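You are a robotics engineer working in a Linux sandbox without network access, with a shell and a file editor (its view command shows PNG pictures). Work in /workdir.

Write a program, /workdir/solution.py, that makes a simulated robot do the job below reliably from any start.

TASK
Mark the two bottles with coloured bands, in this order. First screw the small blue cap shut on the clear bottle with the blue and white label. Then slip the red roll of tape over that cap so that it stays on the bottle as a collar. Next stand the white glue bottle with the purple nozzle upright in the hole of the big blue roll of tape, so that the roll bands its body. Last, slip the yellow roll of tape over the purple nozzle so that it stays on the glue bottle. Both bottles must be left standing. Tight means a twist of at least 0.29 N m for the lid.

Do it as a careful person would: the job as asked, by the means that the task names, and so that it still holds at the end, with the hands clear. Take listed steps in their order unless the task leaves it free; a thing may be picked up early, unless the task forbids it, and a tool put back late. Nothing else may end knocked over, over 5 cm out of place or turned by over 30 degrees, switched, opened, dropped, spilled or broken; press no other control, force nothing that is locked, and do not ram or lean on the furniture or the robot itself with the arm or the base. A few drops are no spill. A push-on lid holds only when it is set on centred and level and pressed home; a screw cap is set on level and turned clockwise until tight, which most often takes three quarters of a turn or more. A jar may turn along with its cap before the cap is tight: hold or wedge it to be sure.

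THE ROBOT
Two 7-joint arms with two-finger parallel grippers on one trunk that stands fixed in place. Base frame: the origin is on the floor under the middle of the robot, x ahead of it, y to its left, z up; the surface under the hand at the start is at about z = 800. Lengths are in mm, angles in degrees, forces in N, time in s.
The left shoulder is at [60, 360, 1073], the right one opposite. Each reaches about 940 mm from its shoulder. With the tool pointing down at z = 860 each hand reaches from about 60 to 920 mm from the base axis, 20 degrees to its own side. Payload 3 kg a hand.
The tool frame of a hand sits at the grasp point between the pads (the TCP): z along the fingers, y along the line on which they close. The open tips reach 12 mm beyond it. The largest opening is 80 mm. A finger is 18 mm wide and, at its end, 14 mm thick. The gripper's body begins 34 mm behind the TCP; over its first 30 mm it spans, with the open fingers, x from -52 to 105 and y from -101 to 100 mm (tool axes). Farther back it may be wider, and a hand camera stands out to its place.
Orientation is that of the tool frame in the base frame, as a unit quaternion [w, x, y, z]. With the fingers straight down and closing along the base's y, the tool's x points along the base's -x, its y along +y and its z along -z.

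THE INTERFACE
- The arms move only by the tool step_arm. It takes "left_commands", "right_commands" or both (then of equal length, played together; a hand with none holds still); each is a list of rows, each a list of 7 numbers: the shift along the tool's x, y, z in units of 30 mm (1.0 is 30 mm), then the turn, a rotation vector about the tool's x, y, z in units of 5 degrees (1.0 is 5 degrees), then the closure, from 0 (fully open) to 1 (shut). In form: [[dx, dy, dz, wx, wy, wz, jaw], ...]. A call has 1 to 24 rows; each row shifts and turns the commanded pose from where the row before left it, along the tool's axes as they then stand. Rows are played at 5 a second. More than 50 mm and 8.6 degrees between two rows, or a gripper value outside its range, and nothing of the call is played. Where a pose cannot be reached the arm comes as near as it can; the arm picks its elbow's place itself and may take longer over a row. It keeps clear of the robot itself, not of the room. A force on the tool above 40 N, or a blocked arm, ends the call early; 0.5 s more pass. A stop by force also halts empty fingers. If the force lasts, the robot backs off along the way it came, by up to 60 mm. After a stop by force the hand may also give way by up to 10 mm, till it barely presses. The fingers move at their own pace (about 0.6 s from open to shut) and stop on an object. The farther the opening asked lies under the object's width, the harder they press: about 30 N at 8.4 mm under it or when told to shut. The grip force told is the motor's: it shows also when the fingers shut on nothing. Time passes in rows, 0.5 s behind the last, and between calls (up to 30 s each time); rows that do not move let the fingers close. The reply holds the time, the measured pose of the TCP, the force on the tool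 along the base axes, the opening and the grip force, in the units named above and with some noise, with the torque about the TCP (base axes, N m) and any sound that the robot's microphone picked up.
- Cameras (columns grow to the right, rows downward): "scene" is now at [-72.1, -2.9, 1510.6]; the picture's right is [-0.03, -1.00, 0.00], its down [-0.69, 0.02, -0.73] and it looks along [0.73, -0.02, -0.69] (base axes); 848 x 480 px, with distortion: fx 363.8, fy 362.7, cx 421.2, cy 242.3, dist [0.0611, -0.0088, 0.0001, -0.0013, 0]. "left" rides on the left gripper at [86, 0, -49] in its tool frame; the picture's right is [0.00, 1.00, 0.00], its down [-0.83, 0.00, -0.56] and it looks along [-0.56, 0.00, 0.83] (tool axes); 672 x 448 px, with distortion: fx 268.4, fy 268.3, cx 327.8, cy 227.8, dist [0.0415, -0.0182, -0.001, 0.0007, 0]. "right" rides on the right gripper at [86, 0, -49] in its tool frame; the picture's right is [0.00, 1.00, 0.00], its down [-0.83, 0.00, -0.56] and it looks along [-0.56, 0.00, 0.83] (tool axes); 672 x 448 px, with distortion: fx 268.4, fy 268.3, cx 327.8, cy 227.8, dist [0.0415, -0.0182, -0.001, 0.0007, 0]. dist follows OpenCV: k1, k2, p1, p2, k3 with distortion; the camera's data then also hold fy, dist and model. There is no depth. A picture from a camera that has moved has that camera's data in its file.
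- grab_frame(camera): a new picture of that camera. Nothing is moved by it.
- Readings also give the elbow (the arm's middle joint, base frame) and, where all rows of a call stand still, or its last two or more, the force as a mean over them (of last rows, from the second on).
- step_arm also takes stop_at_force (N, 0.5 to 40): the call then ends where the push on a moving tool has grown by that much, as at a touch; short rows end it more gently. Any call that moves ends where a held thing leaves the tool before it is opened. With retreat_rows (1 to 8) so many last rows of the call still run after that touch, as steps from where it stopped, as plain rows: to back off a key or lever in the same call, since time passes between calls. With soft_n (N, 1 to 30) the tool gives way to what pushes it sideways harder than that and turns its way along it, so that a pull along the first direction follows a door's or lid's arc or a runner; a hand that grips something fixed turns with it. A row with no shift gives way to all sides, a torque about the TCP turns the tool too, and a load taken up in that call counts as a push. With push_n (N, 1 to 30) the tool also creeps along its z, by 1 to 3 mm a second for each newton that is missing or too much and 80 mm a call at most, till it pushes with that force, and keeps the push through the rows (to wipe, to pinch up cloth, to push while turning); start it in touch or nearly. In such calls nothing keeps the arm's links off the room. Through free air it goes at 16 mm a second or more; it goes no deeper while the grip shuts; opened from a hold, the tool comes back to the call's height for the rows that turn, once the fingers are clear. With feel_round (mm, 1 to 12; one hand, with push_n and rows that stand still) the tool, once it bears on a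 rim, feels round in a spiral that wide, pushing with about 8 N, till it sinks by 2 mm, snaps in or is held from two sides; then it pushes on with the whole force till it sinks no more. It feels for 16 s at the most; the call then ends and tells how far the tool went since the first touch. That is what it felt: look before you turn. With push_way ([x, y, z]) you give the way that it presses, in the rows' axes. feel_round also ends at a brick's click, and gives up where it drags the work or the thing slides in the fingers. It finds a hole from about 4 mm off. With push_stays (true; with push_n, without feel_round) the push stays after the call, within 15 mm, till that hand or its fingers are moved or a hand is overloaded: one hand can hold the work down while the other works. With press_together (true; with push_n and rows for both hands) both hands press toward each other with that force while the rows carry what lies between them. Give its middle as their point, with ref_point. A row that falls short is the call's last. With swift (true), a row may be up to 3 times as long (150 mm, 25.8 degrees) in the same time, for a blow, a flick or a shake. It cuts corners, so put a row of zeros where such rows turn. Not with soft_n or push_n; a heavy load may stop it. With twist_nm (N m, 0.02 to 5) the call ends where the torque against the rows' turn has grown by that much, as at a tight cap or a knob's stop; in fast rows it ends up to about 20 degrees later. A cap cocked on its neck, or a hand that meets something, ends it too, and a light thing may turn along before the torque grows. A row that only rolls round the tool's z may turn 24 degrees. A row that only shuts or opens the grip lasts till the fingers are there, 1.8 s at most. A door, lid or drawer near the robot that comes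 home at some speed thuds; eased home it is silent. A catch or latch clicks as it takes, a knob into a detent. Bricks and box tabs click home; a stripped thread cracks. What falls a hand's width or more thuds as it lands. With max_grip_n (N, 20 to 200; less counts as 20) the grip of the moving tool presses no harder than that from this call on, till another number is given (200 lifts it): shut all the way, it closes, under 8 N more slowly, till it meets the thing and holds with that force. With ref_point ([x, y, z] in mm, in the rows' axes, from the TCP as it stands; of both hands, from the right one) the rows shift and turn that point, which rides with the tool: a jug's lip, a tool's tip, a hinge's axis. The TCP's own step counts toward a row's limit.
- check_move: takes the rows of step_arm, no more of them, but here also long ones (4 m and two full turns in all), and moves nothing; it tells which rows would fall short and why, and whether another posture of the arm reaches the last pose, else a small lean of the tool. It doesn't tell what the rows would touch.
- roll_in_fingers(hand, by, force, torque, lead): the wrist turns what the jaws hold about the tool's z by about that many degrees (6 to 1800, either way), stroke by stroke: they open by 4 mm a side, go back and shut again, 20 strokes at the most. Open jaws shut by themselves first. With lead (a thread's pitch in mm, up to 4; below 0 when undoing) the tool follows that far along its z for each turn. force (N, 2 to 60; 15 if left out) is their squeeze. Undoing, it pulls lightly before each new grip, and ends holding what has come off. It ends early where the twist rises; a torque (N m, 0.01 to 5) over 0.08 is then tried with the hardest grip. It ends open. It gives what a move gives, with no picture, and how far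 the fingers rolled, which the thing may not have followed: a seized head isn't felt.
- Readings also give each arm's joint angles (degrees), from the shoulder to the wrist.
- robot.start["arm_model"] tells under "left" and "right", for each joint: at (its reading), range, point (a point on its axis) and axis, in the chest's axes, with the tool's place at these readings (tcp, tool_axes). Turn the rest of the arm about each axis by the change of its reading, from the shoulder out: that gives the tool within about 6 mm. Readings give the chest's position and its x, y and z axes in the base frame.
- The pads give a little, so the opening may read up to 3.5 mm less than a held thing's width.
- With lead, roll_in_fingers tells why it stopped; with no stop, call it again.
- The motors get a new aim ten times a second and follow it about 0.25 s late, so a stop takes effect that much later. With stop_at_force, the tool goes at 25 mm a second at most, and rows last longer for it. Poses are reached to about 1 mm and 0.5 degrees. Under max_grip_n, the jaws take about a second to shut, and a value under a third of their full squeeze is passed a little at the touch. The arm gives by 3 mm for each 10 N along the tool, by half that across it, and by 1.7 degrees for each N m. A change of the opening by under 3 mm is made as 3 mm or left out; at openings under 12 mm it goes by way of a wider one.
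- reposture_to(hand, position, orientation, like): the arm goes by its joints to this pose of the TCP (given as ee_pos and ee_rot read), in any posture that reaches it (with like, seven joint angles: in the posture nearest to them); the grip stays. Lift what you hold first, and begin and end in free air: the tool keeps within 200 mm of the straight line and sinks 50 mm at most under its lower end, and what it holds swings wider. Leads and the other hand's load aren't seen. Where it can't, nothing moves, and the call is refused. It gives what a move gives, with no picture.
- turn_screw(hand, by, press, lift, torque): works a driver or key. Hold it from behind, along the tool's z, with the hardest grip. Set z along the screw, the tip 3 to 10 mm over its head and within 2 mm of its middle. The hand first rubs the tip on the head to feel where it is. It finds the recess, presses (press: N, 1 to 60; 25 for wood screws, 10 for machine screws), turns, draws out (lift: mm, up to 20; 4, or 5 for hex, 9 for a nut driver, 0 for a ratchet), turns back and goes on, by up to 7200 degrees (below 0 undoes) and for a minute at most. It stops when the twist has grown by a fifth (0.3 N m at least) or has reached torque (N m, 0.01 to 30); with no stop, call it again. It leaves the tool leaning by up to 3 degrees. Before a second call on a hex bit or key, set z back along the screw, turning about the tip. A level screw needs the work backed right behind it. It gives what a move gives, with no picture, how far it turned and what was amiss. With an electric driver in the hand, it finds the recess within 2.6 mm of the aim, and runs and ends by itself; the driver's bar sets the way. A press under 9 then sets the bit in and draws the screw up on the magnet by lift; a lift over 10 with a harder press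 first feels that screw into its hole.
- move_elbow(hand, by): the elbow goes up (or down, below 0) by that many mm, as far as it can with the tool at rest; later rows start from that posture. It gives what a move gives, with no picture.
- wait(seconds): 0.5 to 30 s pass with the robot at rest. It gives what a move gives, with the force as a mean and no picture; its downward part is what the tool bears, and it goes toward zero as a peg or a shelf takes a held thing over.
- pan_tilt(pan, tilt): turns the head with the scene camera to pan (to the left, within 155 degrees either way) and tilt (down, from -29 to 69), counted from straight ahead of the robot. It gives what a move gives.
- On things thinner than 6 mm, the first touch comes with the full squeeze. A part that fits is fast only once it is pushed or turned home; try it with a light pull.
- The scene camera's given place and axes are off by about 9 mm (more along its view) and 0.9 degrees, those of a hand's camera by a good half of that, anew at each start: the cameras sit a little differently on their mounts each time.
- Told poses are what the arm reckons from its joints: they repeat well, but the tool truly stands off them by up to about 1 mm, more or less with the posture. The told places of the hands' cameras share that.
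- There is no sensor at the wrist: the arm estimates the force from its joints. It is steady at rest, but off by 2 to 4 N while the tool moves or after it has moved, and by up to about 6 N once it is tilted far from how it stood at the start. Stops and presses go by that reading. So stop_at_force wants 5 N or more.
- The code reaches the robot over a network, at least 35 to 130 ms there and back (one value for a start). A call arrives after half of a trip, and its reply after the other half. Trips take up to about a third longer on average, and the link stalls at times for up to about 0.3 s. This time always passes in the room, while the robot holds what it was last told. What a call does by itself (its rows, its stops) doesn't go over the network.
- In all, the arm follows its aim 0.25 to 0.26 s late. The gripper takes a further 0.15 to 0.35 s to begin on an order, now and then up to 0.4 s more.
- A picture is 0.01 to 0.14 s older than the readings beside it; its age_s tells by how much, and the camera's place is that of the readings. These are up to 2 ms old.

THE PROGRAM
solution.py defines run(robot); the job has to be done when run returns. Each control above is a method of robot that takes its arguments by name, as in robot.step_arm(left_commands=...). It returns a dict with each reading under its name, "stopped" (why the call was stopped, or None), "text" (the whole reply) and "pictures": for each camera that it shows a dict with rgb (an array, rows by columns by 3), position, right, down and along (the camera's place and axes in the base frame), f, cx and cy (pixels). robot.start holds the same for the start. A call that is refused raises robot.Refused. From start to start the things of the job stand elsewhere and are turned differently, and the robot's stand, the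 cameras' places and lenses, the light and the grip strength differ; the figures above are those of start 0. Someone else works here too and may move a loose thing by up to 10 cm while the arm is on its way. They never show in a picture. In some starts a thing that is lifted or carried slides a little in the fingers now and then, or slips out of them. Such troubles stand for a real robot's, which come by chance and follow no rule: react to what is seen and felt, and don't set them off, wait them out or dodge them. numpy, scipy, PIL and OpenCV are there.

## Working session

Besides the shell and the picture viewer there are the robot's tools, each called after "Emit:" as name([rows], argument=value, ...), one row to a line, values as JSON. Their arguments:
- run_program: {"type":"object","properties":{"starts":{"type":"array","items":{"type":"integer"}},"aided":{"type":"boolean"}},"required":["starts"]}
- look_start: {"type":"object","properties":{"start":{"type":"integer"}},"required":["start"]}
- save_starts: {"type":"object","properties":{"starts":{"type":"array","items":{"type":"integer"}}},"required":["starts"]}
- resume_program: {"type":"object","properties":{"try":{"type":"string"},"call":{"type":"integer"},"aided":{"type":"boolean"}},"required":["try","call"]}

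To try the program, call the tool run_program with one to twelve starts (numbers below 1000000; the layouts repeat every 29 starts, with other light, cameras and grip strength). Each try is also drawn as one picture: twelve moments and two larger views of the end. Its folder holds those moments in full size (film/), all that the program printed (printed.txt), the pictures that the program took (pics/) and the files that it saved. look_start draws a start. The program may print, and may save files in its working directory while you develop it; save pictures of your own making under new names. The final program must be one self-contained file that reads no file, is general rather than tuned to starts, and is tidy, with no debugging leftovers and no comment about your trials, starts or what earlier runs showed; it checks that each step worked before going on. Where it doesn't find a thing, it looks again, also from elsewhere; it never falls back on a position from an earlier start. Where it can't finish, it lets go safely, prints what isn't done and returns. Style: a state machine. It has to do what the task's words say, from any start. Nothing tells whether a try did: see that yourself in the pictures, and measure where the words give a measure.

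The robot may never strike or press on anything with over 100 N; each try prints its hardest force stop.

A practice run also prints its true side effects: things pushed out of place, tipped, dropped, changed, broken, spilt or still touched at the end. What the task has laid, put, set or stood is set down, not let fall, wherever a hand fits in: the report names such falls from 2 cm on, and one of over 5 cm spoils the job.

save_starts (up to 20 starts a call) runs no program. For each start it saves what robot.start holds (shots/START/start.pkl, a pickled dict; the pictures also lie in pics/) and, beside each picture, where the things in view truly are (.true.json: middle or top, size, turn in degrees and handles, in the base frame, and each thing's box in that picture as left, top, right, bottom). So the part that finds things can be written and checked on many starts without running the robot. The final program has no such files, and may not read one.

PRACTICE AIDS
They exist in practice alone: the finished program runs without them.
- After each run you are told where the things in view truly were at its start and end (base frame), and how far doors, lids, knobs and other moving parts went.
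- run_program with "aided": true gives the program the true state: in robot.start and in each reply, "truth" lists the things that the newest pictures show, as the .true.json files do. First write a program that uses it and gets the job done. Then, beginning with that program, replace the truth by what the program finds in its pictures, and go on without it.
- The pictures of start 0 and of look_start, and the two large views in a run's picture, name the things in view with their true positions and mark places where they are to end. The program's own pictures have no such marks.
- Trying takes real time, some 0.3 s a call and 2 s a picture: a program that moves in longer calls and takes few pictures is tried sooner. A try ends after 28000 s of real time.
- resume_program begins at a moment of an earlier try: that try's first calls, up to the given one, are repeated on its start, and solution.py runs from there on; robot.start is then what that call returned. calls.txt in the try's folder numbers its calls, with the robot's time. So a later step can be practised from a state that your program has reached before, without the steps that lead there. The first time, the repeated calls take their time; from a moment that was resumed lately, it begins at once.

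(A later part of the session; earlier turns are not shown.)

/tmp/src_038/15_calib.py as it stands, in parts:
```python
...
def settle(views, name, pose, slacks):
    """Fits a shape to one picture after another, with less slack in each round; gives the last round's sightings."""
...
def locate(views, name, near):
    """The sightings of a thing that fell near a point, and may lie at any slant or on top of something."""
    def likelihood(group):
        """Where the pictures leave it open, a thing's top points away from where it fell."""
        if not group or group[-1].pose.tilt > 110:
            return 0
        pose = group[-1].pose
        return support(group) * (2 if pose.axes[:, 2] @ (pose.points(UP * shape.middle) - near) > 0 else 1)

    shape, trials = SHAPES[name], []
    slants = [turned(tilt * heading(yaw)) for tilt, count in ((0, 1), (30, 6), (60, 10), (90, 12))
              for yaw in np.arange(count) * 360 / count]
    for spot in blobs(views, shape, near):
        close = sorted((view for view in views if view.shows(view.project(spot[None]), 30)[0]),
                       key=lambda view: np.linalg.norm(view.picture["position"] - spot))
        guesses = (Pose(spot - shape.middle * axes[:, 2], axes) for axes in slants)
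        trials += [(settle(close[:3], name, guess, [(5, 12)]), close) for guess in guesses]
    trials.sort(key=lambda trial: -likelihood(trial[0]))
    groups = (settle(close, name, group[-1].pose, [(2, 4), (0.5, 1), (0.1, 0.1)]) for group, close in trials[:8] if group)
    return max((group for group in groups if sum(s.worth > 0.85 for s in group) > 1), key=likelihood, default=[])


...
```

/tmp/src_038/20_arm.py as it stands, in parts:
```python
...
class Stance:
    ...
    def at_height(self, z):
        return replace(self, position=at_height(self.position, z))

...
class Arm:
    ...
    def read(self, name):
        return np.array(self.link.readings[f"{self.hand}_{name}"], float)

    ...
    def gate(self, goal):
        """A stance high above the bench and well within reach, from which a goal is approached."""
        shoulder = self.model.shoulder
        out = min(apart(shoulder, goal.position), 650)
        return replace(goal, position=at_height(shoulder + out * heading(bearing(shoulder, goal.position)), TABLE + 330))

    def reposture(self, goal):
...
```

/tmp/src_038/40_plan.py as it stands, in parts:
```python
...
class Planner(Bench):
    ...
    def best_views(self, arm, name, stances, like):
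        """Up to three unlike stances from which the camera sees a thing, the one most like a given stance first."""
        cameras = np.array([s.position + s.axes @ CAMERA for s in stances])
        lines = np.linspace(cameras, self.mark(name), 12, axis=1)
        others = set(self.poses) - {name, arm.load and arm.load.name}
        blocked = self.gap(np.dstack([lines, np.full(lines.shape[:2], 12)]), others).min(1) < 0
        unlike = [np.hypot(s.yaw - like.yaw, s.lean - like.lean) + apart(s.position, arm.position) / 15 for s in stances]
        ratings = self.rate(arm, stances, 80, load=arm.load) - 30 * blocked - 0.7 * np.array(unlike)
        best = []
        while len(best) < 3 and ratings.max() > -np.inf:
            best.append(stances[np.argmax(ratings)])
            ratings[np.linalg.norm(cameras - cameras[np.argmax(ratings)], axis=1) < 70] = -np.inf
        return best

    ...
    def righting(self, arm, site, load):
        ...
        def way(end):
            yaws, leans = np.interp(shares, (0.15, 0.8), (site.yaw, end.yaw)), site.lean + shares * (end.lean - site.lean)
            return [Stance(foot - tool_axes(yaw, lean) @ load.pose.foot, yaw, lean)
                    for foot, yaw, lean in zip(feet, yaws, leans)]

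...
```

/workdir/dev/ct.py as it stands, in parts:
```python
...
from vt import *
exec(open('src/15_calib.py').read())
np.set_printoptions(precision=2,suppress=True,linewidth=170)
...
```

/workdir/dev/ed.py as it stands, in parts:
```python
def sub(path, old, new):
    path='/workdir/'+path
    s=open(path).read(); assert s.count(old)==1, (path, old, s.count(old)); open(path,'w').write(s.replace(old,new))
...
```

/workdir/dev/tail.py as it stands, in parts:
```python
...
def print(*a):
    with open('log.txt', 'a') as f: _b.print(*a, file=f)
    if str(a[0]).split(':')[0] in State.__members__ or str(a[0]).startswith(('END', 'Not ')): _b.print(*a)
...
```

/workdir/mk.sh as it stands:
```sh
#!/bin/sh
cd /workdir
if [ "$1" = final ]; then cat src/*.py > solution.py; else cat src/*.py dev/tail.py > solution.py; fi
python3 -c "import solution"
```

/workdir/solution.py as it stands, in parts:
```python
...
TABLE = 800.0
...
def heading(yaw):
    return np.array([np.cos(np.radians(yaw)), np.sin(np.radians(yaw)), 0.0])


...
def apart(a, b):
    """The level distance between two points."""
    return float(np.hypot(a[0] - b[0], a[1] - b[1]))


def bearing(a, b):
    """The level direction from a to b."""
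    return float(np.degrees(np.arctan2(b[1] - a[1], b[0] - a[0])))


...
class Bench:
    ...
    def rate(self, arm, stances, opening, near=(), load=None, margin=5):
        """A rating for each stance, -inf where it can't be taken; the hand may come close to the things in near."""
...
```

```bash
cd /workdir && python3 - <<'E'
import sys; sys.path.insert(0,'dev')
from ed import sub
sub('src/15_calib.py',"""    trials.sort(key=lambda trial: -likelihood(trial[0]))
    groups = (settle(close, name, group[-1].pose, [(2, 4), (0.5, 1), (0.1, 0.1)]) for group, close in trials[:8] if group)
""","""    trials = sorted((trial for trial in trials if trial[0]), key=lambda trial: -likelihood(trial[0]))
    groups = (settle(close, name, group[-1].pose, [(2, 4), (0.5, 1), (0.1, 0.1)]) for group, close in trials[:8])
""")
sub('src/20_arm.py',"""        out = min(apart(shoulder, goal.position), 650)
        return replace(goal, position=at_height(shoulder + out * heading(bearing(shoulder, goal.position)), TABLE + 330))
""","""        out = min(apart(shoulder, goal.position), 650) * heading(bearing(shoulder, goal.position))
        return replace(goal, position=at_height(shoulder + out, TABLE + 330))
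""")
sub('src/40_plan.py',"""        unlike = [np.hypot(s.yaw - like.yaw, s.lean - like.lean) + apart(s.position, arm.position) / 15 for s in stances]
        ratings = self.rate(arm, stances, 80, load=arm.load) - 30 * blocked - 0.7 * np.array(unlike)
""","""        unlike = np.array([np.hypot(s.yaw - like.yaw, s.lean - like.lean) + apart(s.position, arm.position) / 15
                           for s in stances])
        ratings = self.rate(arm, stances, 80, load=arm.load) - 30 * blocked - 0.7 * unlike
""")
sub('src/40_plan.py',"""            yaws, leans = np.interp(shares, (0.15, 0.8), (site.yaw, end.yaw)), site.lean + shares * (end.lean - site.lean)
""","""            yaws = np.interp(shares, (0.15, 0.8), (site.yaw, end.yaw))
            leans = site.lean + shares * (end.lean - site.lean)
""")
E
./mk.sh final; awk 'length>120{print FILENAME": "FNR": "length}' src/*.py
python3 - <<'E'
import ast,re,collections
s=open('/workdir/solution.py').read(); t=ast.parse(s)
names=set()
for n in ast.walk(t):
    if isinstance(n,(ast.FunctionDef,ast.ClassDef)): names.add(n.name)
    elif isinstance(n,ast.Name) and isinstance(n.ctx,ast.Store): names.add(n.id)
    elif isinstance(n,ast.Attribute) and isinstance(n.ctx,ast.Store): names.add(n.attr)
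    elif isinstance(n,ast.alias): names.add(n.asname or n.name)
    elif isinstance(n,ast.arg): names.add(n.arg)
print([n for n in sorted(names) if len(re.findall(r'\b'+n+r'\b',s))<2])
for f in ast.walk(t):
    if isinstance(f,ast.FunctionDef):
        st={n.id for n in ast.walk(f) if isinstance(n,ast.Name) and isinstance(n.ctx,ast.Store)}|{a.arg for a in f.args.args}
        ld={n.id for n in ast.walk(f) if isinstance(n,ast.Name) and isinstance(n.ctx,ast.Load)}
        u=st-ld-{'_','self','cls'}
        if u: print(f.name,u)
E
wc solution.py
```

```text
['fetch', 'recover', 'verify']
 1602  9139 77249 solution.py
```

```bash
cd /workdir && ./mk.sh && rm -rf /tmp/src_039 && cp -r src /tmp/src_039
```

```text
(no output)
```

Emit:
run_program(starts=[70,71,72,73,74,75,76,100,101,102,104,105], aided=true)

```text
start 70: the program ran to its end; ended at 755 s after 458 calls; force stops 0; side effects: none; picture: runs/039_start70/film.png
truly, at the start (base frame, mm): alcohol bottle middle [668.0, 102.0, 874.0], turned -90.0 degrees; insulating tape middle [735.0, 566.0, 809.0], turned -83.0 degrees; glue bottle middle [817.0, -70.0, 887.0], turned 164.0 degrees; masking tape middle [696.0, -104.0, 812.0], turned -168.0 degrees; insulating tape middle [739.0, -244.0, 809.0], turned 30.0 degrees; lid middle [670.0, 250.0, 808.0], turned -90.0 degrees; arming switch middle [879.0, 370.0, 840.0], slid to 0.0 (shut 0.0, open 10.0); beeper switch middle [879.0, 460.0, 840.0], slid to 0.0 (shut 0.0, open 10.0); pitch stick middle [923.0, 367.0, 851.0], turned to 0.0 degrees (shut -26.0, open 26.0); throttle stick middle [914.0, 453.0, 849.0], turned to -26.0 degrees (shut -26.0, open 26.0)
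truly, at the end (base frame, mm): alcohol bottle middle [669.0, 99.0, 874.0], turned -95.0 degrees; insulating tape middle [669.0, 99.0, 931.0], turned -113.0 degrees; glue bottle middle [697.0, -105.0, 887.0], turned 44.0 degrees; masking tape middle [696.0, -104.0, 812.0], turned -168.0 degrees; insulating tape middle [698.0, -107.0, 930.0], turned 30.0 degrees
truly, parts that move: arming switch slides from 0 (shut) to 10 (open) mm: 0 at the start, 0 to 0 on the way, 0 at the end; beeper switch slides from 0 (shut) to 10 (open) mm: 0 at the start, 0 to 0 on the way, 0 at the end; pitch stick turns from -26 (shut) to 26 (open) degrees: 0 at the start, 0 to 0 on the way, 0 at the end; throttle stick turns from -26 (shut) to 26 (open) degrees: -26 at the start, -26 to -26 on the way, -26 at the end; radio power switch slides from 0 (shut) to 10 (open) mm: 0 at the start, 0 to 0 on the way, 0 at the end; front left motor turns from 0 (shut) to 360 (open) degrees: -0 at the start, -0 to -0 on the way, -0 at the end; flight camera turns from 0 (shut) to 50 (open) degrees: 17 at the start, 17 to 17 on the way, 17 at the end; tail tricopter motor turns from 0 (shut) to 360 (open) degrees: -0 at the start, -0 to -0 on the way, -0 at the end
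PLACE: the left hand did not arrive: stopped in row 10 (left hand): the held thing left the tool; the commanded pose is now the measured one
PLACE: the left hand did not arrive: stopped in row 5 (left hand): the held thing left the tool; the commanded pose is now the measured one
FETCH: there is no free way for the left hand
FETCH: there is no free way for the left hand
PLACE: the left hand did not arrive: stopped in row 6 (left hand): the held thing left the tool; the commanded pose is now the measured one
END 0 755.2 458 {'red', 'cap', 'glue', 'yellow'} True

start 71: the program ran to its end; ended at 586 s after 331 calls; force stops 0; side effects: none; picture: runs/039_start71/film.png
truly, at the start (base frame, mm): alcohol bottle middle [854.0, 64.0, 874.0], turned 99.0 degrees; insulating tape middle [829.0, 239.0, 809.0], turned 9.0 degrees; glue bottle middle [728.0, -268.0, 887.0], turned -146.0 degrees; masking tape middle [890.0, -62.0, 812.0], turned -173.0 degrees; insulating tape middle [727.0, -497.0, 809.0], turned 113.0 degrees; lid middle [770.0, 150.0, 808.0], turned -90.0 degrees
truly, at the end (base frame, mm): alcohol bottle middle [854.0, 65.0, 874.0], turned 93.0 degrees; insulating tape middle [855.0, 64.0, 931.0], turned 18.0 degrees; glue bottle middle [893.0, -58.0, 887.0], turned -146.0 degrees; masking tape middle [890.0, -62.0, 812.0], turned -173.0 degrees; insulating tape middle [893.0, -58.0, 930.0], turned -78.0 degrees
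truly, parts that move: beeper switch slides from 0 (shut) to 10 (open) mm: 0 at the start, 0 to 0 on the way, 0 at the end; arming switch slides from 0 (shut) to 10 (open) mm: 0 at the start, 0 to 0 on the way, 0 at the end; throttle stick turns from -26 (shut) to 26 (open) degrees: -26 at the start, -26 to -26 on the way, -26 at the end; pitch stick turns from -26 (shut) to 26 (open) degrees: 0 at the start, 0 to 0 on the way, 0 at the end; radio power switch slides from 0 (shut) to 10 (open) mm: 0 at the start, 0 to 0 on the way, 0 at the end; tail tricopter motor turns from 0 (shut) to 360 (open) degrees: -0 at the start, -0 to -0 on the way, -0 at the end; right tricopter motor turns from 0 (shut) to 360 (open) degrees: -0 at the start, -0 to -0 on the way, -0 at the end; flight camera turns from 0 (shut) to 50 (open) degrees: 17 at the start, 17 to 17 on the way, 17 at the end
PLACE: the right hand did not arrive: stopped in row 24 (right hand): the held thing left the tool; the commanded pose is now the measured one
END 0 585.5 331 {'cap', 'glue', 'red', 'yellow'} True

start 72: the program ran to its end; ended at 469 s after 275 calls; force stops 0; side effects: none; picture: runs/039_start72/film.png
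truly, at the start (base frame, mm): alcohol bottle middle [810.0, 172.0, 874.0], turned -11.0 degrees; insulating tape middle [664.0, 385.0, 809.0], turned 36.0 degrees; glue bottle middle [762.0, -107.0, 887.0], turned 179.0 degrees; masking tape middle [766.0, 44.0, 812.0], turned -132.0 degrees; insulating tape middle [840.0, -363.0, 809.0], turned 96.0 degrees; lid middle [720.0, 250.0, 808.0], turned -90.0 degrees
truly, at the end (base frame, mm): alcohol bottle middle [811.0, 171.0, 874.0], turned -13.0 degrees; insulating tape middle [810.0, 171.0, 930.0], turned 17.0 degrees; glue bottle middle [769.0, 44.0, 887.0], turned 178.0 degrees; masking tape middle [766.0, 44.0, 812.0], turned -132.0 degrees; insulating tape middle [769.0, 43.0, 930.0], turned 126.0 degrees
truly, parts that move: arming switch slides from 0 (shut) to 10 (open) mm: 0 at the start, 0 to 0 on the way, 0 at the end; pitch stick turns from -26 (shut) to 26 (open) degrees: 0 at the start, 0 to 0 on the way, 0 at the end; beeper switch slides from 0 (shut) to 10 (open) mm: 0 at the start, 0 to 0 on the way, 0 at the end; throttle stick turns from -26 (shut) to 26 (open) degrees: -26 at the start, -26 to -26 on the way, -26 at the end; radio power switch slides from 0 (shut) to 10 (open) mm: 0 at the start, 0 to 0 on the way, 0 at the end; tail tricopter motor turns from 0 (shut) to 360 (open) degrees: -0 at the start, -0 to -0 on the way, -0 at the end; right tricopter motor turns from 0 (shut) to 360 (open) degrees: -0 at the start, -0 to -0 on the way, -0 at the end; left tricopter motor turns from 0 (shut) to 360 (open) degrees: -0 at the start, -0 to -0 on the way, -0 at the end
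END 0 468.7 275 {'red', 'cap', 'glue', 'yellow'} True

start 73: the program ran to its end; ended at 762 s after 434 calls; force stops 0; side effects: none; picture: runs/039_start73/film.png
truly, at the start (base frame, mm): alcohol bottle middle [791.0, 171.0, 874.0], turned -122.0 degrees; insulating tape middle [670.0, 382.0, 809.0], turned -30.0 degrees; glue bottle middle [850.0, -262.0, 887.0], turned 61.0 degrees; masking tape middle [797.0, 36.0, 812.0], turned 84.0 degrees; insulating tape middle [724.0, -342.0, 809.0], turned 146.0 degrees; lid middle [720.0, 250.0, 808.0], turned -90.0 degrees
truly, at the end (base frame, mm): alcohol bottle middle [792.0, 171.0, 874.0], turned -134.0 degrees; insulating tape middle [792.0, 171.0, 930.0], turned -104.0 degrees; glue bottle middle [797.0, 38.0, 887.0], turned 71.0 degrees; masking tape middle [797.0, 36.0, 812.0], turned 84.0 degrees; insulating tape middle [795.0, 38.0, 930.0], turned 142.0 degrees
truly, parts that move: arming switch slides from 0 (shut) to 10 (open) mm: 0 at the start, 0 to 0 on the way, 0 at the end; pitch stick turns from -26 (shut) to 26 (open) degrees: 0 at the start, 0 to 0 on the way, 0 at the end; beeper switch slides from 0 (shut) to 10 (open) mm: 0 at the start, 0 to 0 on the way, 0 at the end; throttle stick turns from -26 (shut) to 26 (open) degrees: -26 at the start, -26 to -26 on the way, -26 at the end; radio power switch slides from 0 (shut) to 10 (open) mm: 0 at the start, 0 to 0 on the way, 0 at the end; tail tricopter motor turns from 0 (shut) to 360 (open) degrees: -0 at the start, -0 to -0 on the way, -0 at the end; right tricopter motor turns from 0 (shut) to 360 (open) degrees: -0 at the start, -0 to -0 on the way, -0 at the end; left tricopter motor turns from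 0 (shut) to 360 (open) degrees: -0 at the start, -0 to -0 on the way, -0 at the end
PLACE: the left hand did not arrive: stopped in row 10 (left hand): the held thing left the tool; the commanded pose is now the measured one
PLACE: the right hand did not arrive: stopped in row 5 (right hand): the held thing left the tool; the commanded pose is now the measured one
PLACE: the right hand did not arrive: stopped in row 5 (right hand): the held thing left the tool; the commanded pose is now the measured one
FETCH: no hand can bring the yellow roll to its place
END 3 762.1 434 {'red', 'cap', 'glue', 'yellow'} True

start 74: the program ran to its end; ended at 605 s after 376 calls; force stops 0; side effects: none; picture: runs/039_start74/film.png
truly, at the start (base frame, mm): alcohol bottle middle [654.0, 61.0, 874.0], turned 59.0 degrees; insulating tape middle [611.0, 490.0, 809.0], turned -19.0 degrees; glue bottle middle [774.0, -246.0, 887.0], turned -86.0 degrees; masking tape middle [666.0, -123.0, 812.0], turned 169.0 degrees; insulating tape middle [679.0, -367.0, 809.0], turned -132.0 degrees; lid middle [670.0, 200.0, 808.0], turned -90.0 degrees
truly, at the end (base frame, mm): alcohol bottle middle [655.0, 58.0, 874.0], turned 50.0 degrees; insulating tape middle [655.0, 58.0, 931.0], turned -56.0 degrees; glue bottle middle [667.0, -122.0, 887.0], turned -86.0 degrees; masking tape middle [666.0, -123.0, 812.0], turned 169.0 degrees; insulating tape middle [667.0, -122.0, 930.0], turned -127.0 degrees
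truly, parts that move: arming switch slides from 0 (shut) to 10 (open) mm: 0 at the start, 0 to 0 on the way, 0 at the end; beeper switch slides from 0 (shut) to 10 (open) mm: 0 at the start, 0 to 0 on the way, 0 at the end; pitch stick turns from -26 (shut) to 26 (open) degrees: 0 at the start, 0 to 0 on the way, 0 at the end; throttle stick turns from -26 (shut) to 26 (open) degrees: -26 at the start, -26 to -26 on the way, -26 at the end; radio power switch slides from 0 (shut) to 10 (open) mm: 0 at the start, 0 to 0 on the way, 0 at the end; flight camera turns from 0 (shut) to 50 (open) degrees: 17 at the start, 17 to 17 on the way, 17 at the end; tail tricopter motor turns from 0 (shut) to 360 (open) degrees: -0 at the start, -0 to -0 on the way, -0 at the end; right tricopter motor turns from 0 (shut) to 360 (open) degrees: -0 at the start, -0 to -0 on the way, -0 at the end
PLACE: the right hand did not arrive: stopped in row 8 (right hand): the held thing left the tool; the commanded pose is now the measured one
PLACE: the right hand did not arrive: stopped in row 6 (right hand): the held thing left the tool; the commanded pose is now the measured one
PLACE: the right hand did not arrive: stopped in row 17 (right hand): the held thing left the tool; the commanded pose is now the measured one
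END 0 605.2 376 {'red', 'glue', 'yellow', 'cap'} True

start 75: the program ran to its end; ended at 511 s after 302 calls; force stops 0; side effects: none; picture: runs/039_start75/film.png
truly, at the start (base frame, mm): alcohol bottle middle [815.0, 48.0, 874.0], turned -89.0 degrees; insulating tape middle [752.0, 533.0, 809.0], turned 88.0 degrees; glue bottle middle [732.0, -101.0, 887.0], turned -172.0 degrees; masking tape middle [718.0, 117.0, 812.0], turned 91.0 degrees; insulating tape middle [630.0, -433.0, 809.0], turned 109.0 degrees; lid middle [670.0, 250.0, 808.0], turned -90.0 degrees
truly, at the end (base frame, mm): alcohol bottle middle [815.0, 49.0, 874.0], turned -93.0 degrees; insulating tape middle [815.0, 49.0, 931.0], turned -17.0 degrees; glue bottle middle [718.0, 117.0, 887.0], turned -173.0 degrees; masking tape middle [718.0, 117.0, 812.0], turned 91.0 degrees; insulating tape middle [718.0, 116.0, 930.0], turned 109.0 degrees
truly, parts that move: arming switch slides from 0 (shut) to 10 (open) mm: 0 at the start, 0 to 0 on the way, 0 at the end; beeper switch slides from 0 (shut) to 10 (open) mm: 0 at the start, 0 to 0 on the way, 0 at the end; pitch stick turns from -26 (shut) to 26 (open) degrees: 0 at the start, 0 to 0 on the way, 0 at the end; throttle stick turns from -26 (shut) to 26 (open) degrees: -26 at the start, -26 to -26 on the way, -26 at the end; radio power switch slides from 0 (shut) to 10 (open) mm: 0 at the start, 0 to 0 on the way, 0 at the end; front left motor turns from 0 (shut) to 360 (open) degrees: -0 at the start, -0 to -0 on the way, -0 at the end; flight camera turns from 0 (shut) to 50 (open) degrees: 17 at the start, 17 to 17 on the way, 17 at the end; tail tricopter motor turns from 0 (shut)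 to 360 (open) degrees: -0 at the start, -0 to -0 on the way, -0 at the end
END 0 511.4 302 {'yellow', 'cap', 'red', 'glue'} True

start 76: the program ran to its end; ended at 650 s after 381 calls; force stops 0; side effects: none; picture: runs/039_start76/film.png
truly, at the start (base frame, mm): alcohol bottle middle [865.0, 92.0, 874.0], turned -120.0 degrees; insulating tape middle [716.0, 357.0, 809.0], turned 16.0 degrees; glue bottle middle [927.0, -307.0, 887.0], turned -9.0 degrees; masking tape middle [787.0, -112.0, 812.0], turned 13.0 degrees; insulating tape middle [770.0, -427.0, 809.0], turned 88.0 degrees; lid middle [770.0, 150.0, 808.0], turned -90.0 degrees
truly, at the end (base frame, mm): alcohol bottle middle [863.0, 92.0, 874.0], turned -123.0 degrees; insulating tape middle [863.0, 92.0, 931.0], turned 16.0 degrees; glue bottle middle [787.0, -113.0, 887.0], turned -69.0 degrees; masking tape middle [787.0, -112.0, 812.0], turned 13.0 degrees; insulating tape middle [787.0, -113.0, 930.0], turned 117.0 degrees
truly, parts that move: beeper switch slides from 0 (shut) to 10 (open) mm: 0 at the start, 0 to 0 on the way, 0 at the end; arming switch slides from 0 (shut) to 10 (open) mm: 0 at the start, 0 to 0 on the way, 0 at the end; throttle stick turns from -26 (shut) to 26 (open) degrees: -26 at the start, -26 to -26 on the way, -26 at the end; pitch stick turns from -26 (shut) to 26 (open) degrees: 0 at the start, 0 to 0 on the way, 0 at the end; radio power switch slides from 0 (shut) to 10 (open) mm: 0 at the start, 0 to 0 on the way, 0 at the end; tail tricopter motor turns from 0 (shut) to 360 (open) degrees: -0 at the start, -0 to -0 on the way, -0 at the end; right tricopter motor turns from 0 (shut) to 360 (open) degrees: -0 at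 the start, -0 to -0 on the way, -0 at the end; flight camera turns from 0 (shut) to 50 (open) degrees: 17 at the start, 17 to 17 on the way, 17 at the end
PLACE: the left hand did not arrive: stopped in row 9 (left hand): the held thing left the tool; the commanded pose is now the measured one
PLACE: the right hand did not arrive: stopped in row 7 (right hand): the held thing left the tool; the commanded pose is now the measured one
END 0 650.0 381 {'cap', 'glue', 'red', 'yellow'} True

start 100: the program ran to its end; ended at 554 s after 334 calls; force stops 0; side effects: none; picture: runs/039_start100/film.png
truly, at the start (base frame, mm): alcohol bottle middle [854.0, 64.0, 874.0], turned 99.0 degrees; insulating tape middle [829.0, 239.0, 809.0], turned 9.0 degrees; glue bottle middle [728.0, -268.0, 887.0], turned -146.0 degrees; masking tape middle [890.0, -62.0, 812.0], turned -173.0 degrees; insulating tape middle [727.0, -497.0, 809.0], turned 113.0 degrees; lid middle [770.0, 150.0, 808.0], turned -90.0 degrees
truly, at the end (base frame, mm): alcohol bottle middle [853.0, 66.0, 874.0], turned 92.0 degrees; insulating tape middle [853.0, 66.0, 931.0], turned -7.0 degrees; glue bottle middle [891.0, -59.0, 887.0], turned -146.0 degrees; masking tape middle [890.0, -62.0, 812.0], turned -173.0 degrees; insulating tape middle [891.0, -59.0, 930.0], turned -112.0 degrees
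truly, parts that move: beeper switch slides from 0 (shut) to 10 (open) mm: 0 at the start, 0 to 0 on the way, 0 at the end; arming switch slides from 0 (shut) to 10 (open) mm: 0 at the start, 0 to 0 on the way, 0 at the end; throttle stick turns from -26 (shut) to 26 (open) degrees: -26 at the start, -26 to -26 on the way, -26 at the end; pitch stick turns from -26 (shut) to 26 (open) degrees: 0 at the start, 0 to 0 on the way, 0 at the end; radio power switch slides from 0 (shut) to 10 (open) mm: 0 at the start, 0 to 0 on the way, 0 at the end; tail tricopter motor turns from 0 (shut) to 360 (open) degrees: -0 at the start, -0 to -0 on the way, -0 at the end; right tricopter motor turns from 0 (shut) to 360 (open) degrees: -0 at the start, -0 to -0 on the way, -0 at the end; flight camera turns from 0 (shut) to 50 (open) degrees: 17 at the start, 17 to 17 on the way, 17 at the end
PLACE: the clear bottle is not in sight
END 0 554.4 334 {'red', 'cap', 'yellow', 'glue'} True

start 101: the program ran to its end; ended at 466 s after 282 calls; force stops 0; side effects: none; picture: runs/039_start101/film.png
truly, at the start (base frame, mm): alcohol bottle middle [810.0, 172.0, 874.0], turned -11.0 degrees; insulating tape middle [664.0, 385.0, 809.0], turned 36.0 degrees; glue bottle middle [762.0, -107.0, 887.0], turned 179.0 degrees; masking tape middle [766.0, 44.0, 812.0], turned -132.0 degrees; insulating tape middle [840.0, -363.0, 809.0], turned 96.0 degrees; lid middle [720.0, 250.0, 808.0], turned -90.0 degrees
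truly, at the end (base frame, mm): alcohol bottle middle [811.0, 173.0, 874.0], turned -18.0 degrees; insulating tape middle [811.0, 173.0, 931.0], turned 21.0 degrees; glue bottle middle [767.0, 44.0, 887.0], turned 178.0 degrees; masking tape middle [766.0, 44.0, 812.0], turned -132.0 degrees; insulating tape middle [767.0, 44.0, 930.0], turned 126.0 degrees
truly, parts that move: arming switch slides from 0 (shut) to 10 (open) mm: 0 at the start, 0 to 0 on the way, 0 at the end; pitch stick turns from -26 (shut) to 26 (open) degrees: 0 at the start, 0 to 0 on the way, 0 at the end; beeper switch slides from 0 (shut) to 10 (open) mm: 0 at the start, 0 to 0 on the way, 0 at the end; throttle stick turns from -26 (shut) to 26 (open) degrees: -26 at the start, -26 to -26 on the way, -26 at the end; radio power switch slides from 0 (shut) to 10 (open) mm: 0 at the start, 0 to 0 on the way, 0 at the end; tail tricopter motor turns from 0 (shut) to 360 (open) degrees: -0 at the start, -0 to -0 on the way, -0 at the end; right tricopter motor turns from 0 (shut) to 360 (open) degrees: -0 at the start, -0 to -0 on the way, -0 at the end; left tricopter motor turns from 0 (shut) to 360 (open) degrees: -0 at the start, -0 to -0 on the way, -0 at the end
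END 0 465.6 282 {'glue', 'yellow', 'cap', 'red'} True

start 102: the program ran to its end; ended at 468 s after 268 calls; force stops 0; side effects: none; picture: runs/039_start102/film.png
truly, at the start (base frame, mm): alcohol bottle middle [791.0, 171.0, 874.0], turned -122.0 degrees; insulating tape middle [670.0, 382.0, 809.0], turned -30.0 degrees; glue bottle middle [850.0, -262.0, 887.0], turned 61.0 degrees; masking tape middle [797.0, 36.0, 812.0], turned 84.0 degrees; insulating tape middle [724.0, -342.0, 809.0], turned 146.0 degrees; lid middle [720.0, 250.0, 808.0], turned -90.0 degrees
truly, at the end (base frame, mm): alcohol bottle middle [791.0, 171.0, 874.0], turned -130.0 degrees; insulating tape middle [791.0, 171.0, 930.0], turned -99.0 degrees; glue bottle middle [798.0, 37.0, 887.0], turned 91.0 degrees; masking tape middle [797.0, 36.0, 812.0], turned 84.0 degrees; insulating tape middle [798.0, 37.0, 930.0], turned 145.0 degrees
truly, parts that move: arming switch slides from 0 (shut) to 10 (open) mm: 0 at the start, 0 to 0 on the way, 0 at the end; pitch stick turns from -26 (shut) to 26 (open) degrees: 0 at the start, 0 to 0 on the way, 0 at the end; beeper switch slides from 0 (shut) to 10 (open) mm: 0 at the start, 0 to 0 on the way, 0 at the end; throttle stick turns from -26 (shut) to 26 (open) degrees: -26 at the start, -26 to -26 on the way, -26 at the end; radio power switch slides from 0 (shut) to 10 (open) mm: 0 at the start, 0 to 0 on the way, 0 at the end; flight camera turns from 0 (shut) to 50 (open) degrees: 17 at the start, 17 to 17 on the way, 17 at the end; tail tricopter motor turns from 0 (shut) to 360 (open) degrees: -0 at the start, -0 to -0 on the way, -0 at the end; right tricopter motor turns from 0 (shut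) to 360 (open) degrees: -0 at the start, -0 to -0 on the way, -0 at the end
END 0 467.6 268 {'red', 'glue', 'cap', 'yellow'} True

start 104: the program ran to its end; ended at 728 s after 443 calls; force stops 0; side effects: none; picture: runs/039_start104/film.png
truly, at the start (base frame, mm): alcohol bottle middle [815.0, 48.0, 874.0], turned -89.0 degrees; insulating tape middle [752.0, 533.0, 809.0], turned 88.0 degrees; glue bottle middle [732.0, -101.0, 887.0], turned -173.0 degrees; masking tape middle [718.0, 117.0, 812.0], turned 91.0 degrees; insulating tape middle [630.0, -433.0, 809.0], turned 109.0 degrees; lid middle [670.0, 250.0, 808.0], turned -90.0 degrees; arming switch middle [879.0, 370.0, 840.0], slid to 0.0 (shut 0.0, open 10.0)
truly, at the end (base frame, mm): alcohol bottle middle [814.0, 48.0, 874.0], turned -97.0 degrees; insulating tape middle [813.0, 48.0, 931.0], turned 92.0 degrees; glue bottle middle [719.0, 118.0, 887.0], turned -179.0 degrees; masking tape middle [718.0, 117.0, 812.0], turned 91.0 degrees; insulating tape middle [718.0, 117.0, 930.0], turned 68.0 degrees
truly, parts that move: arming switch slides from 0 (shut) to 10 (open) mm: 0 at the start, 0 to 0 on the way, 0 at the end; beeper switch slides from 0 (shut) to 10 (open) mm: 0 at the start, 0 to 0 on the way, 0 at the end; pitch stick turns from -26 (shut) to 26 (open) degrees: 0 at the start, 0 to 0 on the way, 0 at the end; throttle stick turns from -26 (shut) to 26 (open) degrees: -26 at the start, -26 to -26 on the way, -26 at the end; radio power switch slides from 0 (shut) to 10 (open) mm: 0 at the start, 0 to 0 on the way, 0 at the end; flight camera turns from 0 (shut) to 50 (open) degrees: 17 at the start, 17 to 17 on the way, 17 at the end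; front left motor turns from 0 (shut) to 360 (open) degrees: -0 at the start, -0 to -0 on the way, -0 at the end; tail tricopter motor turns from 0 (shut) to 360 (open) degrees: -0 at the start, -0 to -0 on the way, -0 at the end
PLACE: the left hand did not arrive: stopped in row 4 (left hand): the held thing left the tool; the commanded pose is now the measured one
PLACE: the left hand did not arrive: stopped in row 7 (left hand): the held thing left the tool; the commanded pose is now the measured one
PLACE: the left hand did not arrive: stopped in row 12 (left hand): the held thing left the tool; the commanded pose is now the measured one
END 0 727.9 443 {'cap', 'red', 'glue', 'yellow'} True

start 105: the program ran to its end; ended at 760 s after 453 calls; force stops 0; side effects: none; picture: runs/039_start105/film.png
truly, at the start (base frame, mm): alcohol bottle middle [865.0, 92.0, 874.0], turned -119.0 degrees; insulating tape middle [716.0, 357.0, 809.0], turned 16.0 degrees; glue bottle middle [927.0, -307.0, 887.0], turned -9.0 degrees; masking tape middle [787.0, -112.0, 812.0], turned 13.0 degrees; insulating tape middle [770.0, -427.0, 809.0], turned 88.0 degrees; lid middle [770.0, 150.0, 808.0], turned -90.0 degrees
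truly, at the end (base frame, mm): alcohol bottle middle [865.0, 91.0, 874.0], turned -127.0 degrees; insulating tape middle [865.0, 91.0, 930.0], turned 17.0 degrees; glue bottle middle [787.0, -112.0, 887.0], turned -24.0 degrees; masking tape middle [787.0, -112.0, 812.0], turned 13.0 degrees; insulating tape middle [787.0, -112.0, 930.0], turned 103.0 degrees
truly, parts that move: beeper switch slides from 0 (shut) to 10 (open) mm: 0 at the start, 0 to 0 on the way, 0 at the end; arming switch slides from 0 (shut) to 10 (open) mm: 0 at the start, 0 to 0 on the way, 0 at the end; throttle stick turns from -26 (shut) to 26 (open) degrees: -26 at the start, -26 to -26 on the way, -26 at the end; pitch stick turns from -26 (shut) to 26 (open) degrees: 0 at the start, 0 to 0 on the way, 0 at the end; radio power switch slides from 0 (shut) to 10 (open) mm: 0 at the start, 0 to 0 on the way, 0 at the end; tail tricopter motor turns from 0 (shut) to 360 (open) degrees: -0 at the start, -0 to -0 on the way, -0 at the end; right tricopter motor turns from 0 (shut) to 360 (open) degrees: -0 at the start, -0 to -0 on the way, -0 at the end; flight camera turns from 0 (shut) to 50 (open) degrees: 17 at the start, 17 to 17 on the way, 17 at the end
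HOLD: reposture_to was refused: it found no way there; nothing moved
PLACE: the left hand did not arrive: stopped in row 11 (left hand): the held thing left the tool; the commanded pose is now the measured one
PLACE: the right hand did not arrive: stopped in row 14 (right hand): the held thing left the tool; the commanded pose is now the measured one
PLACE: the right hand did not arrive: stopped in row 4 (right hand): the held thing left the tool; the commanded pose is now the measured one
END 0 760.2 453 {'yellow', 'cap', 'glue', 'red'} True
```

```bash
cd /workdir && python3 dev/sum.py 039 | grep -v OFF | cut -c1-175
```

```text
== 039_start70
   #124 find red off 82.8 worth 1.00 err [ 1.5 -0. ]
   #126 find red off 82.6 worth 0.97 err [1.8 0.1]
   PLACE: the left h  row 10 (left h): the hel |  #141 HELD red true-believed [ 28.6 73.5 -196.2] tilt 1 w 38.7  #141 stop at [659.2, 597.2, 1012.9] 
    #142 HELD red true-believed [ 29.6 72.4 -197. ] tilt 0 w 0.0
   PLACE: the left h  row 5 (left h): the held |  #188 HELD red true-believed [ -0.7 -4.3 -99.8] tilt 0 w 51.3  #188 stop at [689.4, 669.9, 915.4] 
   FETCH: there is no free way for the left h | 
   FETCH: there is no free way for the left h | 
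   #310 held: none
   PLACE: the left h  row 6 (left h): the held |  #311 HELD red true-believed [-1.5 0.4 -0.4] tilt 0 w 60.9  #312 HELD red true-believed [ 1.3 29.9 -204. ] tilt 0 w 0.0  #312 
   c2:8.5 c2:-0.7 r2:0.6 g2:0.3 y3:-0.0 twist 0.06@215 -0.0@155 0.52@97 0.53@96 ['26.4'] END 0 755.2 458 {'red'
== 039_start71
    #47 HELD cap true-believed [-0.4 0.8 -1.9] tilt 2 w 26.6
    #48 held cap seen-guess [ 0.1 -0. -2.2] tilt 0.4 grip 29.2 w 26.6 #48 SLID, lean now -30.1
    #190 HELD red true-believed [ 1.6 -0. -0.1] tilt 6 w 59.9
   PLACE: the right h  row 24 (right h): the h |  #237 HELD yellow true-believed [ 22.5 3.9 -213.1] tilt 0 w 49.7  #237 stop at [780.2, -275.2, 1029.7] 
   c2:0.0 b2:-0.2 b2:0.3 r3:0.7 g2:-0.1 y3:-0.1 twist -0.0@71 0.08@10 0.03@311 0.33@260 0.48@253 ['29.2'] END 0 585.5 331 {'cap'
== 039_start72
   c2:9.4 c2:0.0 b2:-0.2 b2:-0.3 r2:-0.9 g2:-0.0 y3:0.2 twist 0.01@135 -0.0@75 0.30@16 0.57@358 ['35.2'] END 0 468.7 275 {'red'
== 039_start73
    #46 HELD cap true-believed [-2. -0.4 -2.8] tilt 1 w 26.6
    #47 held cap seen-guess [ 0.5 -0.3 -2.8] tilt 0.3 grip 31.0 w 26.6 #47 SLID, lean now 14.8
    #74 HELD bottle true-believed [ 20.6 9.8 -23.9] tilt 0 w 0.0
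   PLACE: the left h  row 10 (left h): the hel |  #74 HELD bottle true-believed [ 20.6 9.8 -23.9] tilt 0 w 0.0  #74 stop at [707.5, 133.9, 972.5] 
   PLACE: the right h  row 5 (right h): the he |  #231 HELD glue true-believed [ 0.6 1.2 -35.9] tilt 0 w 9.0  #231 stop at [845.7, -257.6, 992.3] 
   PLACE: the right h  row 5 (right h): the he |  #279 HELD glue true-believed [ -2.1 0.9 -47.8] tilt 0 w 9.8  #279 stop at [843.1, -251.0, 994.3] 
   FETCH: no h can bring the yellow roll to its place | 
   c2:-0.2 b2:-0.2 r2:-0.9 g2:0.1 y3:-0.2 twist -0.0@244 -0.0@184 0.32@127 0.39@116 ['30.8'] END 3 762.1 434 {'red'
== 039_start74
   PLACE: the right h  row 8 (right h): the he |  #190 HELD yellow true-believed [ 5.4 -18.7 -163.1] tilt 0 w 13.9  #190 stop at [678.3, -367.5, 978.7] 
   PLACE: the right h  row 6 (right h): the he |  #237 HELD yellow true-believed [ -1.2 -1.9 -114.8] tilt 0 w 11.1  #237 stop at [684.9, -385.4, 930.2] 
   PLACE: the right h  row 17 (right h): the h |  #284 HELD yellow true-believed [ -3.8 -25.2 -214.3] tilt 0 w 0.0  #284 stop at [685.6, -263.0, 1030.1] 
   c2:9.1 c2:-0.0 r2:0.4 g2:0.1 y3:-0.4 twist 0.00@85 0.01@24 0.24@327 0.62@322 ['26.5'] END 0 605.2 376 {'red'
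== 039_start75
   c2:8.7 c2:8.7 c2:8.8 c2:8.8 c2:8.6 c2:9.0 c3:-0.4 b2:-0.2 b2:0.1 r2:0.6 g2:-0.1 y3:-0.7 twist 0.05@131 0.10@71 0.00@11 0.33@312 0.65@299 ['34.8'] END 0 511.4 302 {'yell
== 039_start76
    #164 HELD bottle true-believed [-27.3 -16.7 -24.6] tilt 0 w 0.0
   PLACE: the left h  row 9 (left h): the held |  #164 HELD bottle true-believed [-27.3 -16.7 -24.6] tilt 0 w 0.0  #164 stop at [809.6, 50.4, 972.0] 
   PLACE: the right h  row 7 (right h): the he |  #289 HELD yellow true-believed [ 25.9 -46.4 -135.6] tilt 0 w 0.0  #289 stop at [768.7, -427.0, 950.5] 
   c2:2.0 b2:0.0 b2:0.1 r2:0.2 g2:0.2 y3:-0.5 twist -0.0@295 0.00@235 0.04@175 0.40@117 0.54@111 ['27.5'] END 0 650.0 381 {'cap'
== 039_start100
   PLACE: the clear bottle is not in sight |  #186 HELD red true-believed [-0.4 -0.4 0.3] tilt 0 w 61.0
   c2:-0.1 b2:0.0 b2:0.0 r2:0.1 r2:-0.1 g2:0.1 y3:-0.5 twist -0.0@70 -0.0@11 -0.0@311 0.22@258 0.52@253 ['29.1'] END 0 554.4 334 {'red'
== 039_start101
   #71 held: none
   c2:0.2 b2:0.1 b2:-0.2 r2:0.4 g2:0.0 y3:-0.1 twist 0.07@138 -0.0@78 0.12@19 0.34@356 0.50@356 ['31.6'] END 0 465.6 282 {'glue
== 039_start102
   c2:0.1 b2:0.2 b2:0.1 r2:-0.1 g2:-0.3 y3:-0.3 twist 0.12@249 0.05@189 0.39@131 0.60@129 ['41.8'] END 0 467.6 268 {'red'
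== 039_start104
    #70 HELD bottle true-believed [ 0.2 -2.2 -48.6] tilt 0 w 0.0
   PLACE: the left h  row 4 (left h): the held |  #70 HELD bottle true-believed [ 0.2 -2.2 -48.6] tilt 0 w 0.0  #70 stop at [816.1, 47.5, 997.1] 
    #211 HELD bottle true-believed [-28.5 -5.9 -48.6] tilt 0 w 0.0
   PLACE: the left h  row 7 (left h): the held |  #211 HELD bottle true-believed [-28.5 -5.9 -48.6] tilt 0 w 0.0  #211 stop at [675.5, 10.1, 997.1] 
   #276 find red off 52.8 worth 1.00 err [-0.3  1.4]
   #278 find red off 52.5 worth 0.94 err [-0.4  1.2]
   PLACE: the left h  row 12 (left h): the hel |  #293 HELD red true-believed [ 4.9 29.7 -204.6] tilt 0 w 9.2  #293 stop at [781.3, 540.1, 1020.3] 
   c2:0.7 b2:0.2 b2:0.2 r2:0.2 g2:1.3 y3:0.2 twist 0.00@126 0.05@66 0.05@6 0.52@308 0.48@297 ['29.1'] END 0 727.9 443 {'cap'
== 039_start105
   HOLD: reposture_to was refused: it found no way there; nothing moved | 
    #191 HELD bottle true-believed [-24.4 -17.1 -24.2] tilt 0 w 0.0
   PLACE: the left h  row 11 (left h): the hel |  #191 HELD bottle true-believed [-24.4 -17.1 -24.2] tilt 0 w 0.0  #191 stop at [832.4, 67.8, 972.9] 
   PLACE: the right h  row 14 (right h): the h |  #284 HELD glue true-believed [ 20.7 -7.3 -70. ] tilt 4 w 0.0  #284 stop at [844.4, -243.2, 1017.6] 
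    #285 HELD glue true-believed [ 17.8 -12.6 -69.9] tilt 0 w 0.0
   PLACE: the right h  row 4 (right h): the he |  #331 HELD glue true-believed [ 0.7 1.5 -45.7] tilt 0 w 19.0  #331 stop at [862.0, -255.1, 992.0] 
    #405 HELD yellow true-believed [ 1.3 -1.4 -14. ] tilt 1 w 60.6
    #407 held yellow seen-guess [ -0.3 -0.3 -14. ] tilt 0.7 grip 33.9 w 60.6 #407 SLID, lean now 29.9
   c2:0.0 b2:-0.1 b2:-0.1 r2:-0.1 g2:-0.2 y3:-0.5 twist 0.02@293 0.03@232 0.06@172 0.49@115 0.58@105 ['33.6'] END 0 760.2 453 {'yell
```

```bash
cd /workdir && grep -B7 -A3 "no free way" runs/039_start70/log.txt | grep -v "found {" | cut -c1-170; echo ======; grep -B12 -A10 "no hand can" runs/039_start73/log.txt | grep -v "found {" | cut -c1-170; echo ======; grep -B14 -A4 "not in sight" runs/039_start100/log.txt | cut -c1-150; echo ======; grep -B5 -A9 "refused" runs/039_start105/log.txt | grep -v "found {"| cut -c1-170
```

```text
#191 t=323 SURVEY
    placed {'cap'} missing None
    {'bottle': '[ 0.5 -0.5]', 'red': '[ 0.7 -0.1]', 'yellow': '[0.6 0.5]', 'big': '[0.6 0.5]', 'glue': '[-0.9 -0.1]'} [array([-0.9,  0.3, -4.6, -0.5,  0.2, -0.8]), array(
#221 t=364 FETCH
    plan red None ('left', '([689.7 664.9 816. ] yaw -15 lean -15)')
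    #226 find red off 0.8 worth 0.94 err [ 0.6 -1. ]
FETCH: there is no free way for the left hand
#226 t=381 RECOVER
#229 t=387 SURVEY
    placed {'cap'} missing None
    {'bottle': '[ 0.5 -0.5]', 'red': '[ 0.7 -0.4]', 'yellow': '[0.7 0.4]', 'big': '[0.6 0.5]', 'glue': '[-0.8 -0.1]'} [array([-0.9,  0.3, -4.6, -0.5,  0.2, -0.8]), array(
#259 t=428 FETCH
    plan red None ('left', '([689.7 664.6 816. ] yaw -15 lean -15)')
    #264 find red off 0.5 worth 0.97 err [ 0.7 -0.9]
FETCH: there is no free way for the left hand
#264 t=446 RECOVER
#267 t=452 SURVEY
======
    plan yellow [ 730. -180.  800.] None
    plan yellow [ 710. -200.  800.] None
    plan yellow [ 690. -220.  800.] None
    plan yellow [710. 240. 800.] None
    plan yellow [ 810. -140.  800.] None
    plan yellow [ 790. -160.  800.] None
    plan yellow [ 830. -120.  800.] None
    plan yellow [ 770. -180.  800.] None
    plan yellow [ 850. -100.  800.] None
    plan yellow [ 750. -200.  800.] None
    plan yellow [ 730. -220.  800.] None
    plan yellow [ 710. -240.  800.] None
FETCH: no hand can bring the yellow roll to its place
#399 t=670 RECOVER
#402 t=708 SURVEY
    placed {'red', 'cap', 'glue', 'yellow'} missing None
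    {'bottle': '[0.6 0.1]', 'big': '[1.6 1.7]', 'glue': '[-1.9  1.2]', 'red': '[0.6 0.1]', 'yellow': '[0.1 1.2]'} [array([-3.5,  0. ,  1. ,  0.4, -0. ,  0.4]), array([  0
END 3 762.1 434 {'red', 'cap', 'glue', 'yellow'} True
======
      #166 stop at [854.7, 63.1, 950.3] 
      #167 stop at [855.0, 64.0, 950.4] 
    #167 LOWER bottle pushes 2 ends 0.0 force [ 0.2  1.3 -0.8]
#169 t=283 VERIFY
#171 t=285 FETCH
    plan red None ('left', '([829.6 239.2 816. ] yaw -45 lean 30)')
    #175 find red off 0.5 worth 0.98 err [ 0.7 -0.3]
    #177 find red off 0.5 worth 0.98 err [ 0.3 -0. ]
    #183 held red seen-guess [0.1 0.1 1. ] tilt 0.9 grip 0.1 w 79.8
    #185 held red seen-guess [-0.3 -0.6 -0.1] tilt 0.6 grip 29.0 w 61.0
#185 t=304 PLACE
      #186 HELD red true-believed [-0.4 -0.4  0.3] tilt 0 w 61.0
    #187 held red seen-guess [ 0.6  0.2 -0.5] tilt 0.5 grip 29.2 w 61.0
    #187 find bottle none
PLACE: the clear bottle is not in sight
#187 t=308 RECOVER
#188 t=310 PLACE
      #190 stop at [829.3, 240.3, 816.7] 
      #191 stop at [828.8, 239.9, 816.6] 
======
      #72 stop at [740.3, -0.0, 951.1] 
    #72 LOWER bottle pushes 2 ends -0.1 force [ 0.6 -1.2  1.1]
#74 t=134 VERIFY
#76 t=136 HOLD
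    plan ('left', '([740.   0. 893.] yaw -75 lean 75)', '([740.   0. 951.] yaw 135 lean 0)', 60)
HOLD: reposture_to was refused: it found no way there; nothing moved
#78 t=138 RECOVER
#80 t=143 SURVEY
    placed {'cap'} missing None
    {'bottle': '[1.2 0.4]', 'red': '[0.4 0.9]', 'yellow': '[0.1 0.6]', 'big': '[0.3 0.8]', 'glue': '[-1.9  1.7]'} [array([-0.1, -0. ,  2.6,  0.3, -0.6,  0.2]), array([-2.
#110 t=186 HOLD
    plan ('left', '([740.2   0.4 893. ] yaw -90 lean 75)', '([740.2   0.4 951. ] yaw 120 lean 0)', 60)
    #116 find bottle off 1.8 worth 0.57 err [0.4 2. ]
#120 t=213 TURN
```

```bash
cd /workdir && grep -v "plan yellow \[" runs/039_start73/log.txt | tail -32 | cut -c1-200; grep -n "plan yellow" runs/039_start73/log.txt | head -3
```

```text
    #340 find big off 0.5 worth 0.86 err [0.2 0.8]
#340 t=577 FETCH
    plan yellow None ('right', '([ 724.1 -341.2  816. ] yaw 30 lean 30)')
    #344 find yellow off 0.2 worth 1.00 err [0.2 0.7]
    #346 find yellow off 0.4 worth 1.00 err [-0.1  0.5]
    #352 held yellow seen-guess [0.1 0.2 0.6] tilt 0.6 grip 0.1 w 79.8
    #354 held yellow seen-guess [-0.4  0.2  0.2] tilt 0.6 grip 30.9 w 61.0
#354 t=598 PLACE
      #355 HELD yellow true-believed [-0.1 -0.4 -0.2] tilt 0 w 60.8
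    #357 held yellow seen-guess [ 0.9  0.3 -1.6] tilt 1.9 grip 29.8 w 60.8
    #357 find glue off 2.0 worth 0.86 err [-1.8  0. ]
    #359 held yellow seen-guess [ 0.8  0.  -1.7] tilt 2.2 grip 29.9 w 60.8
    #359 find glue off 0.7 worth 0.97 err [-2.3 -0.5]
      #362 stop at [797.7, 38.0, 937.3] 
      #363 stop at [797.4, 38.2, 937.4] 
    #363 LOWER yellow pushes 3 ends -0.2 force [ 1.  -0.1  1.2]
      #364 TRUE yellow [796.  38. 930.] -> [795.  38. 930.] tilt 6
#365 t=620 VERIFY
#367 t=622 SURVEY
    found {'cap': (2, 0.27), 'capped': (7, 1.01), 'collared': (7, 2.72), 'banded': (9, 1.79), 'glue': (10, 4.19), 'big': (9, 3.21)}
    LOCATE yellow (3.19, array([796.7,  38.6, 921.5]), array([-9.7,  3. , 99.5]))
    placed {'red', 'cap', 'glue'} missing None
    {'bottle': '[0.7 0.2]', 'yellow': '[1.7 0.6]', 'big': '[1.2 1.7]', 'glue': '[-0.   0.2]', 'red': '[0.7 0.2]'} [array([-3.5,  0. ,  1. ,  0.4, -0. ,  0.4]), array([  0.8,   1.6, -17. ,   0. ,  -0.3
#399 t=670 FETCH
    plan yellow None None
FETCH: no hand can bring the yellow roll to its place
#399 t=670 RECOVER
#402 t=708 SURVEY
    found {'cap': (3, 0.41), 'capped': (7, 1.02), 'collared': (7, 2.77), 'banded': (9, 1.8), 'glue': (10, 3.95), 'big': (9, 3.29)}
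    placed {'red', 'cap', 'glue', 'yellow'} missing None
    {'bottle': '[0.6 0.1]', 'big': '[1.6 1.7]', 'glue': '[-1.9  1.2]', 'red': '[0.6 0.1]', 'yellow': '[0.1 1.2]'} [array([-3.5,  0. ,  1. ,  0.4, -0. ,  0.4]), array([  0.8,   1.6, -17. ,   0. ,  -0.3
END 3 762.1 434 {'red', 'cap', 'glue', 'yellow'} True
136:    plan yellow None ('right', '([ 724.1 -341.2  816. ] yaw 30 lean 30)')
158:    plan yellow None None
159:    plan yellow [690. -20. 800.] None
```

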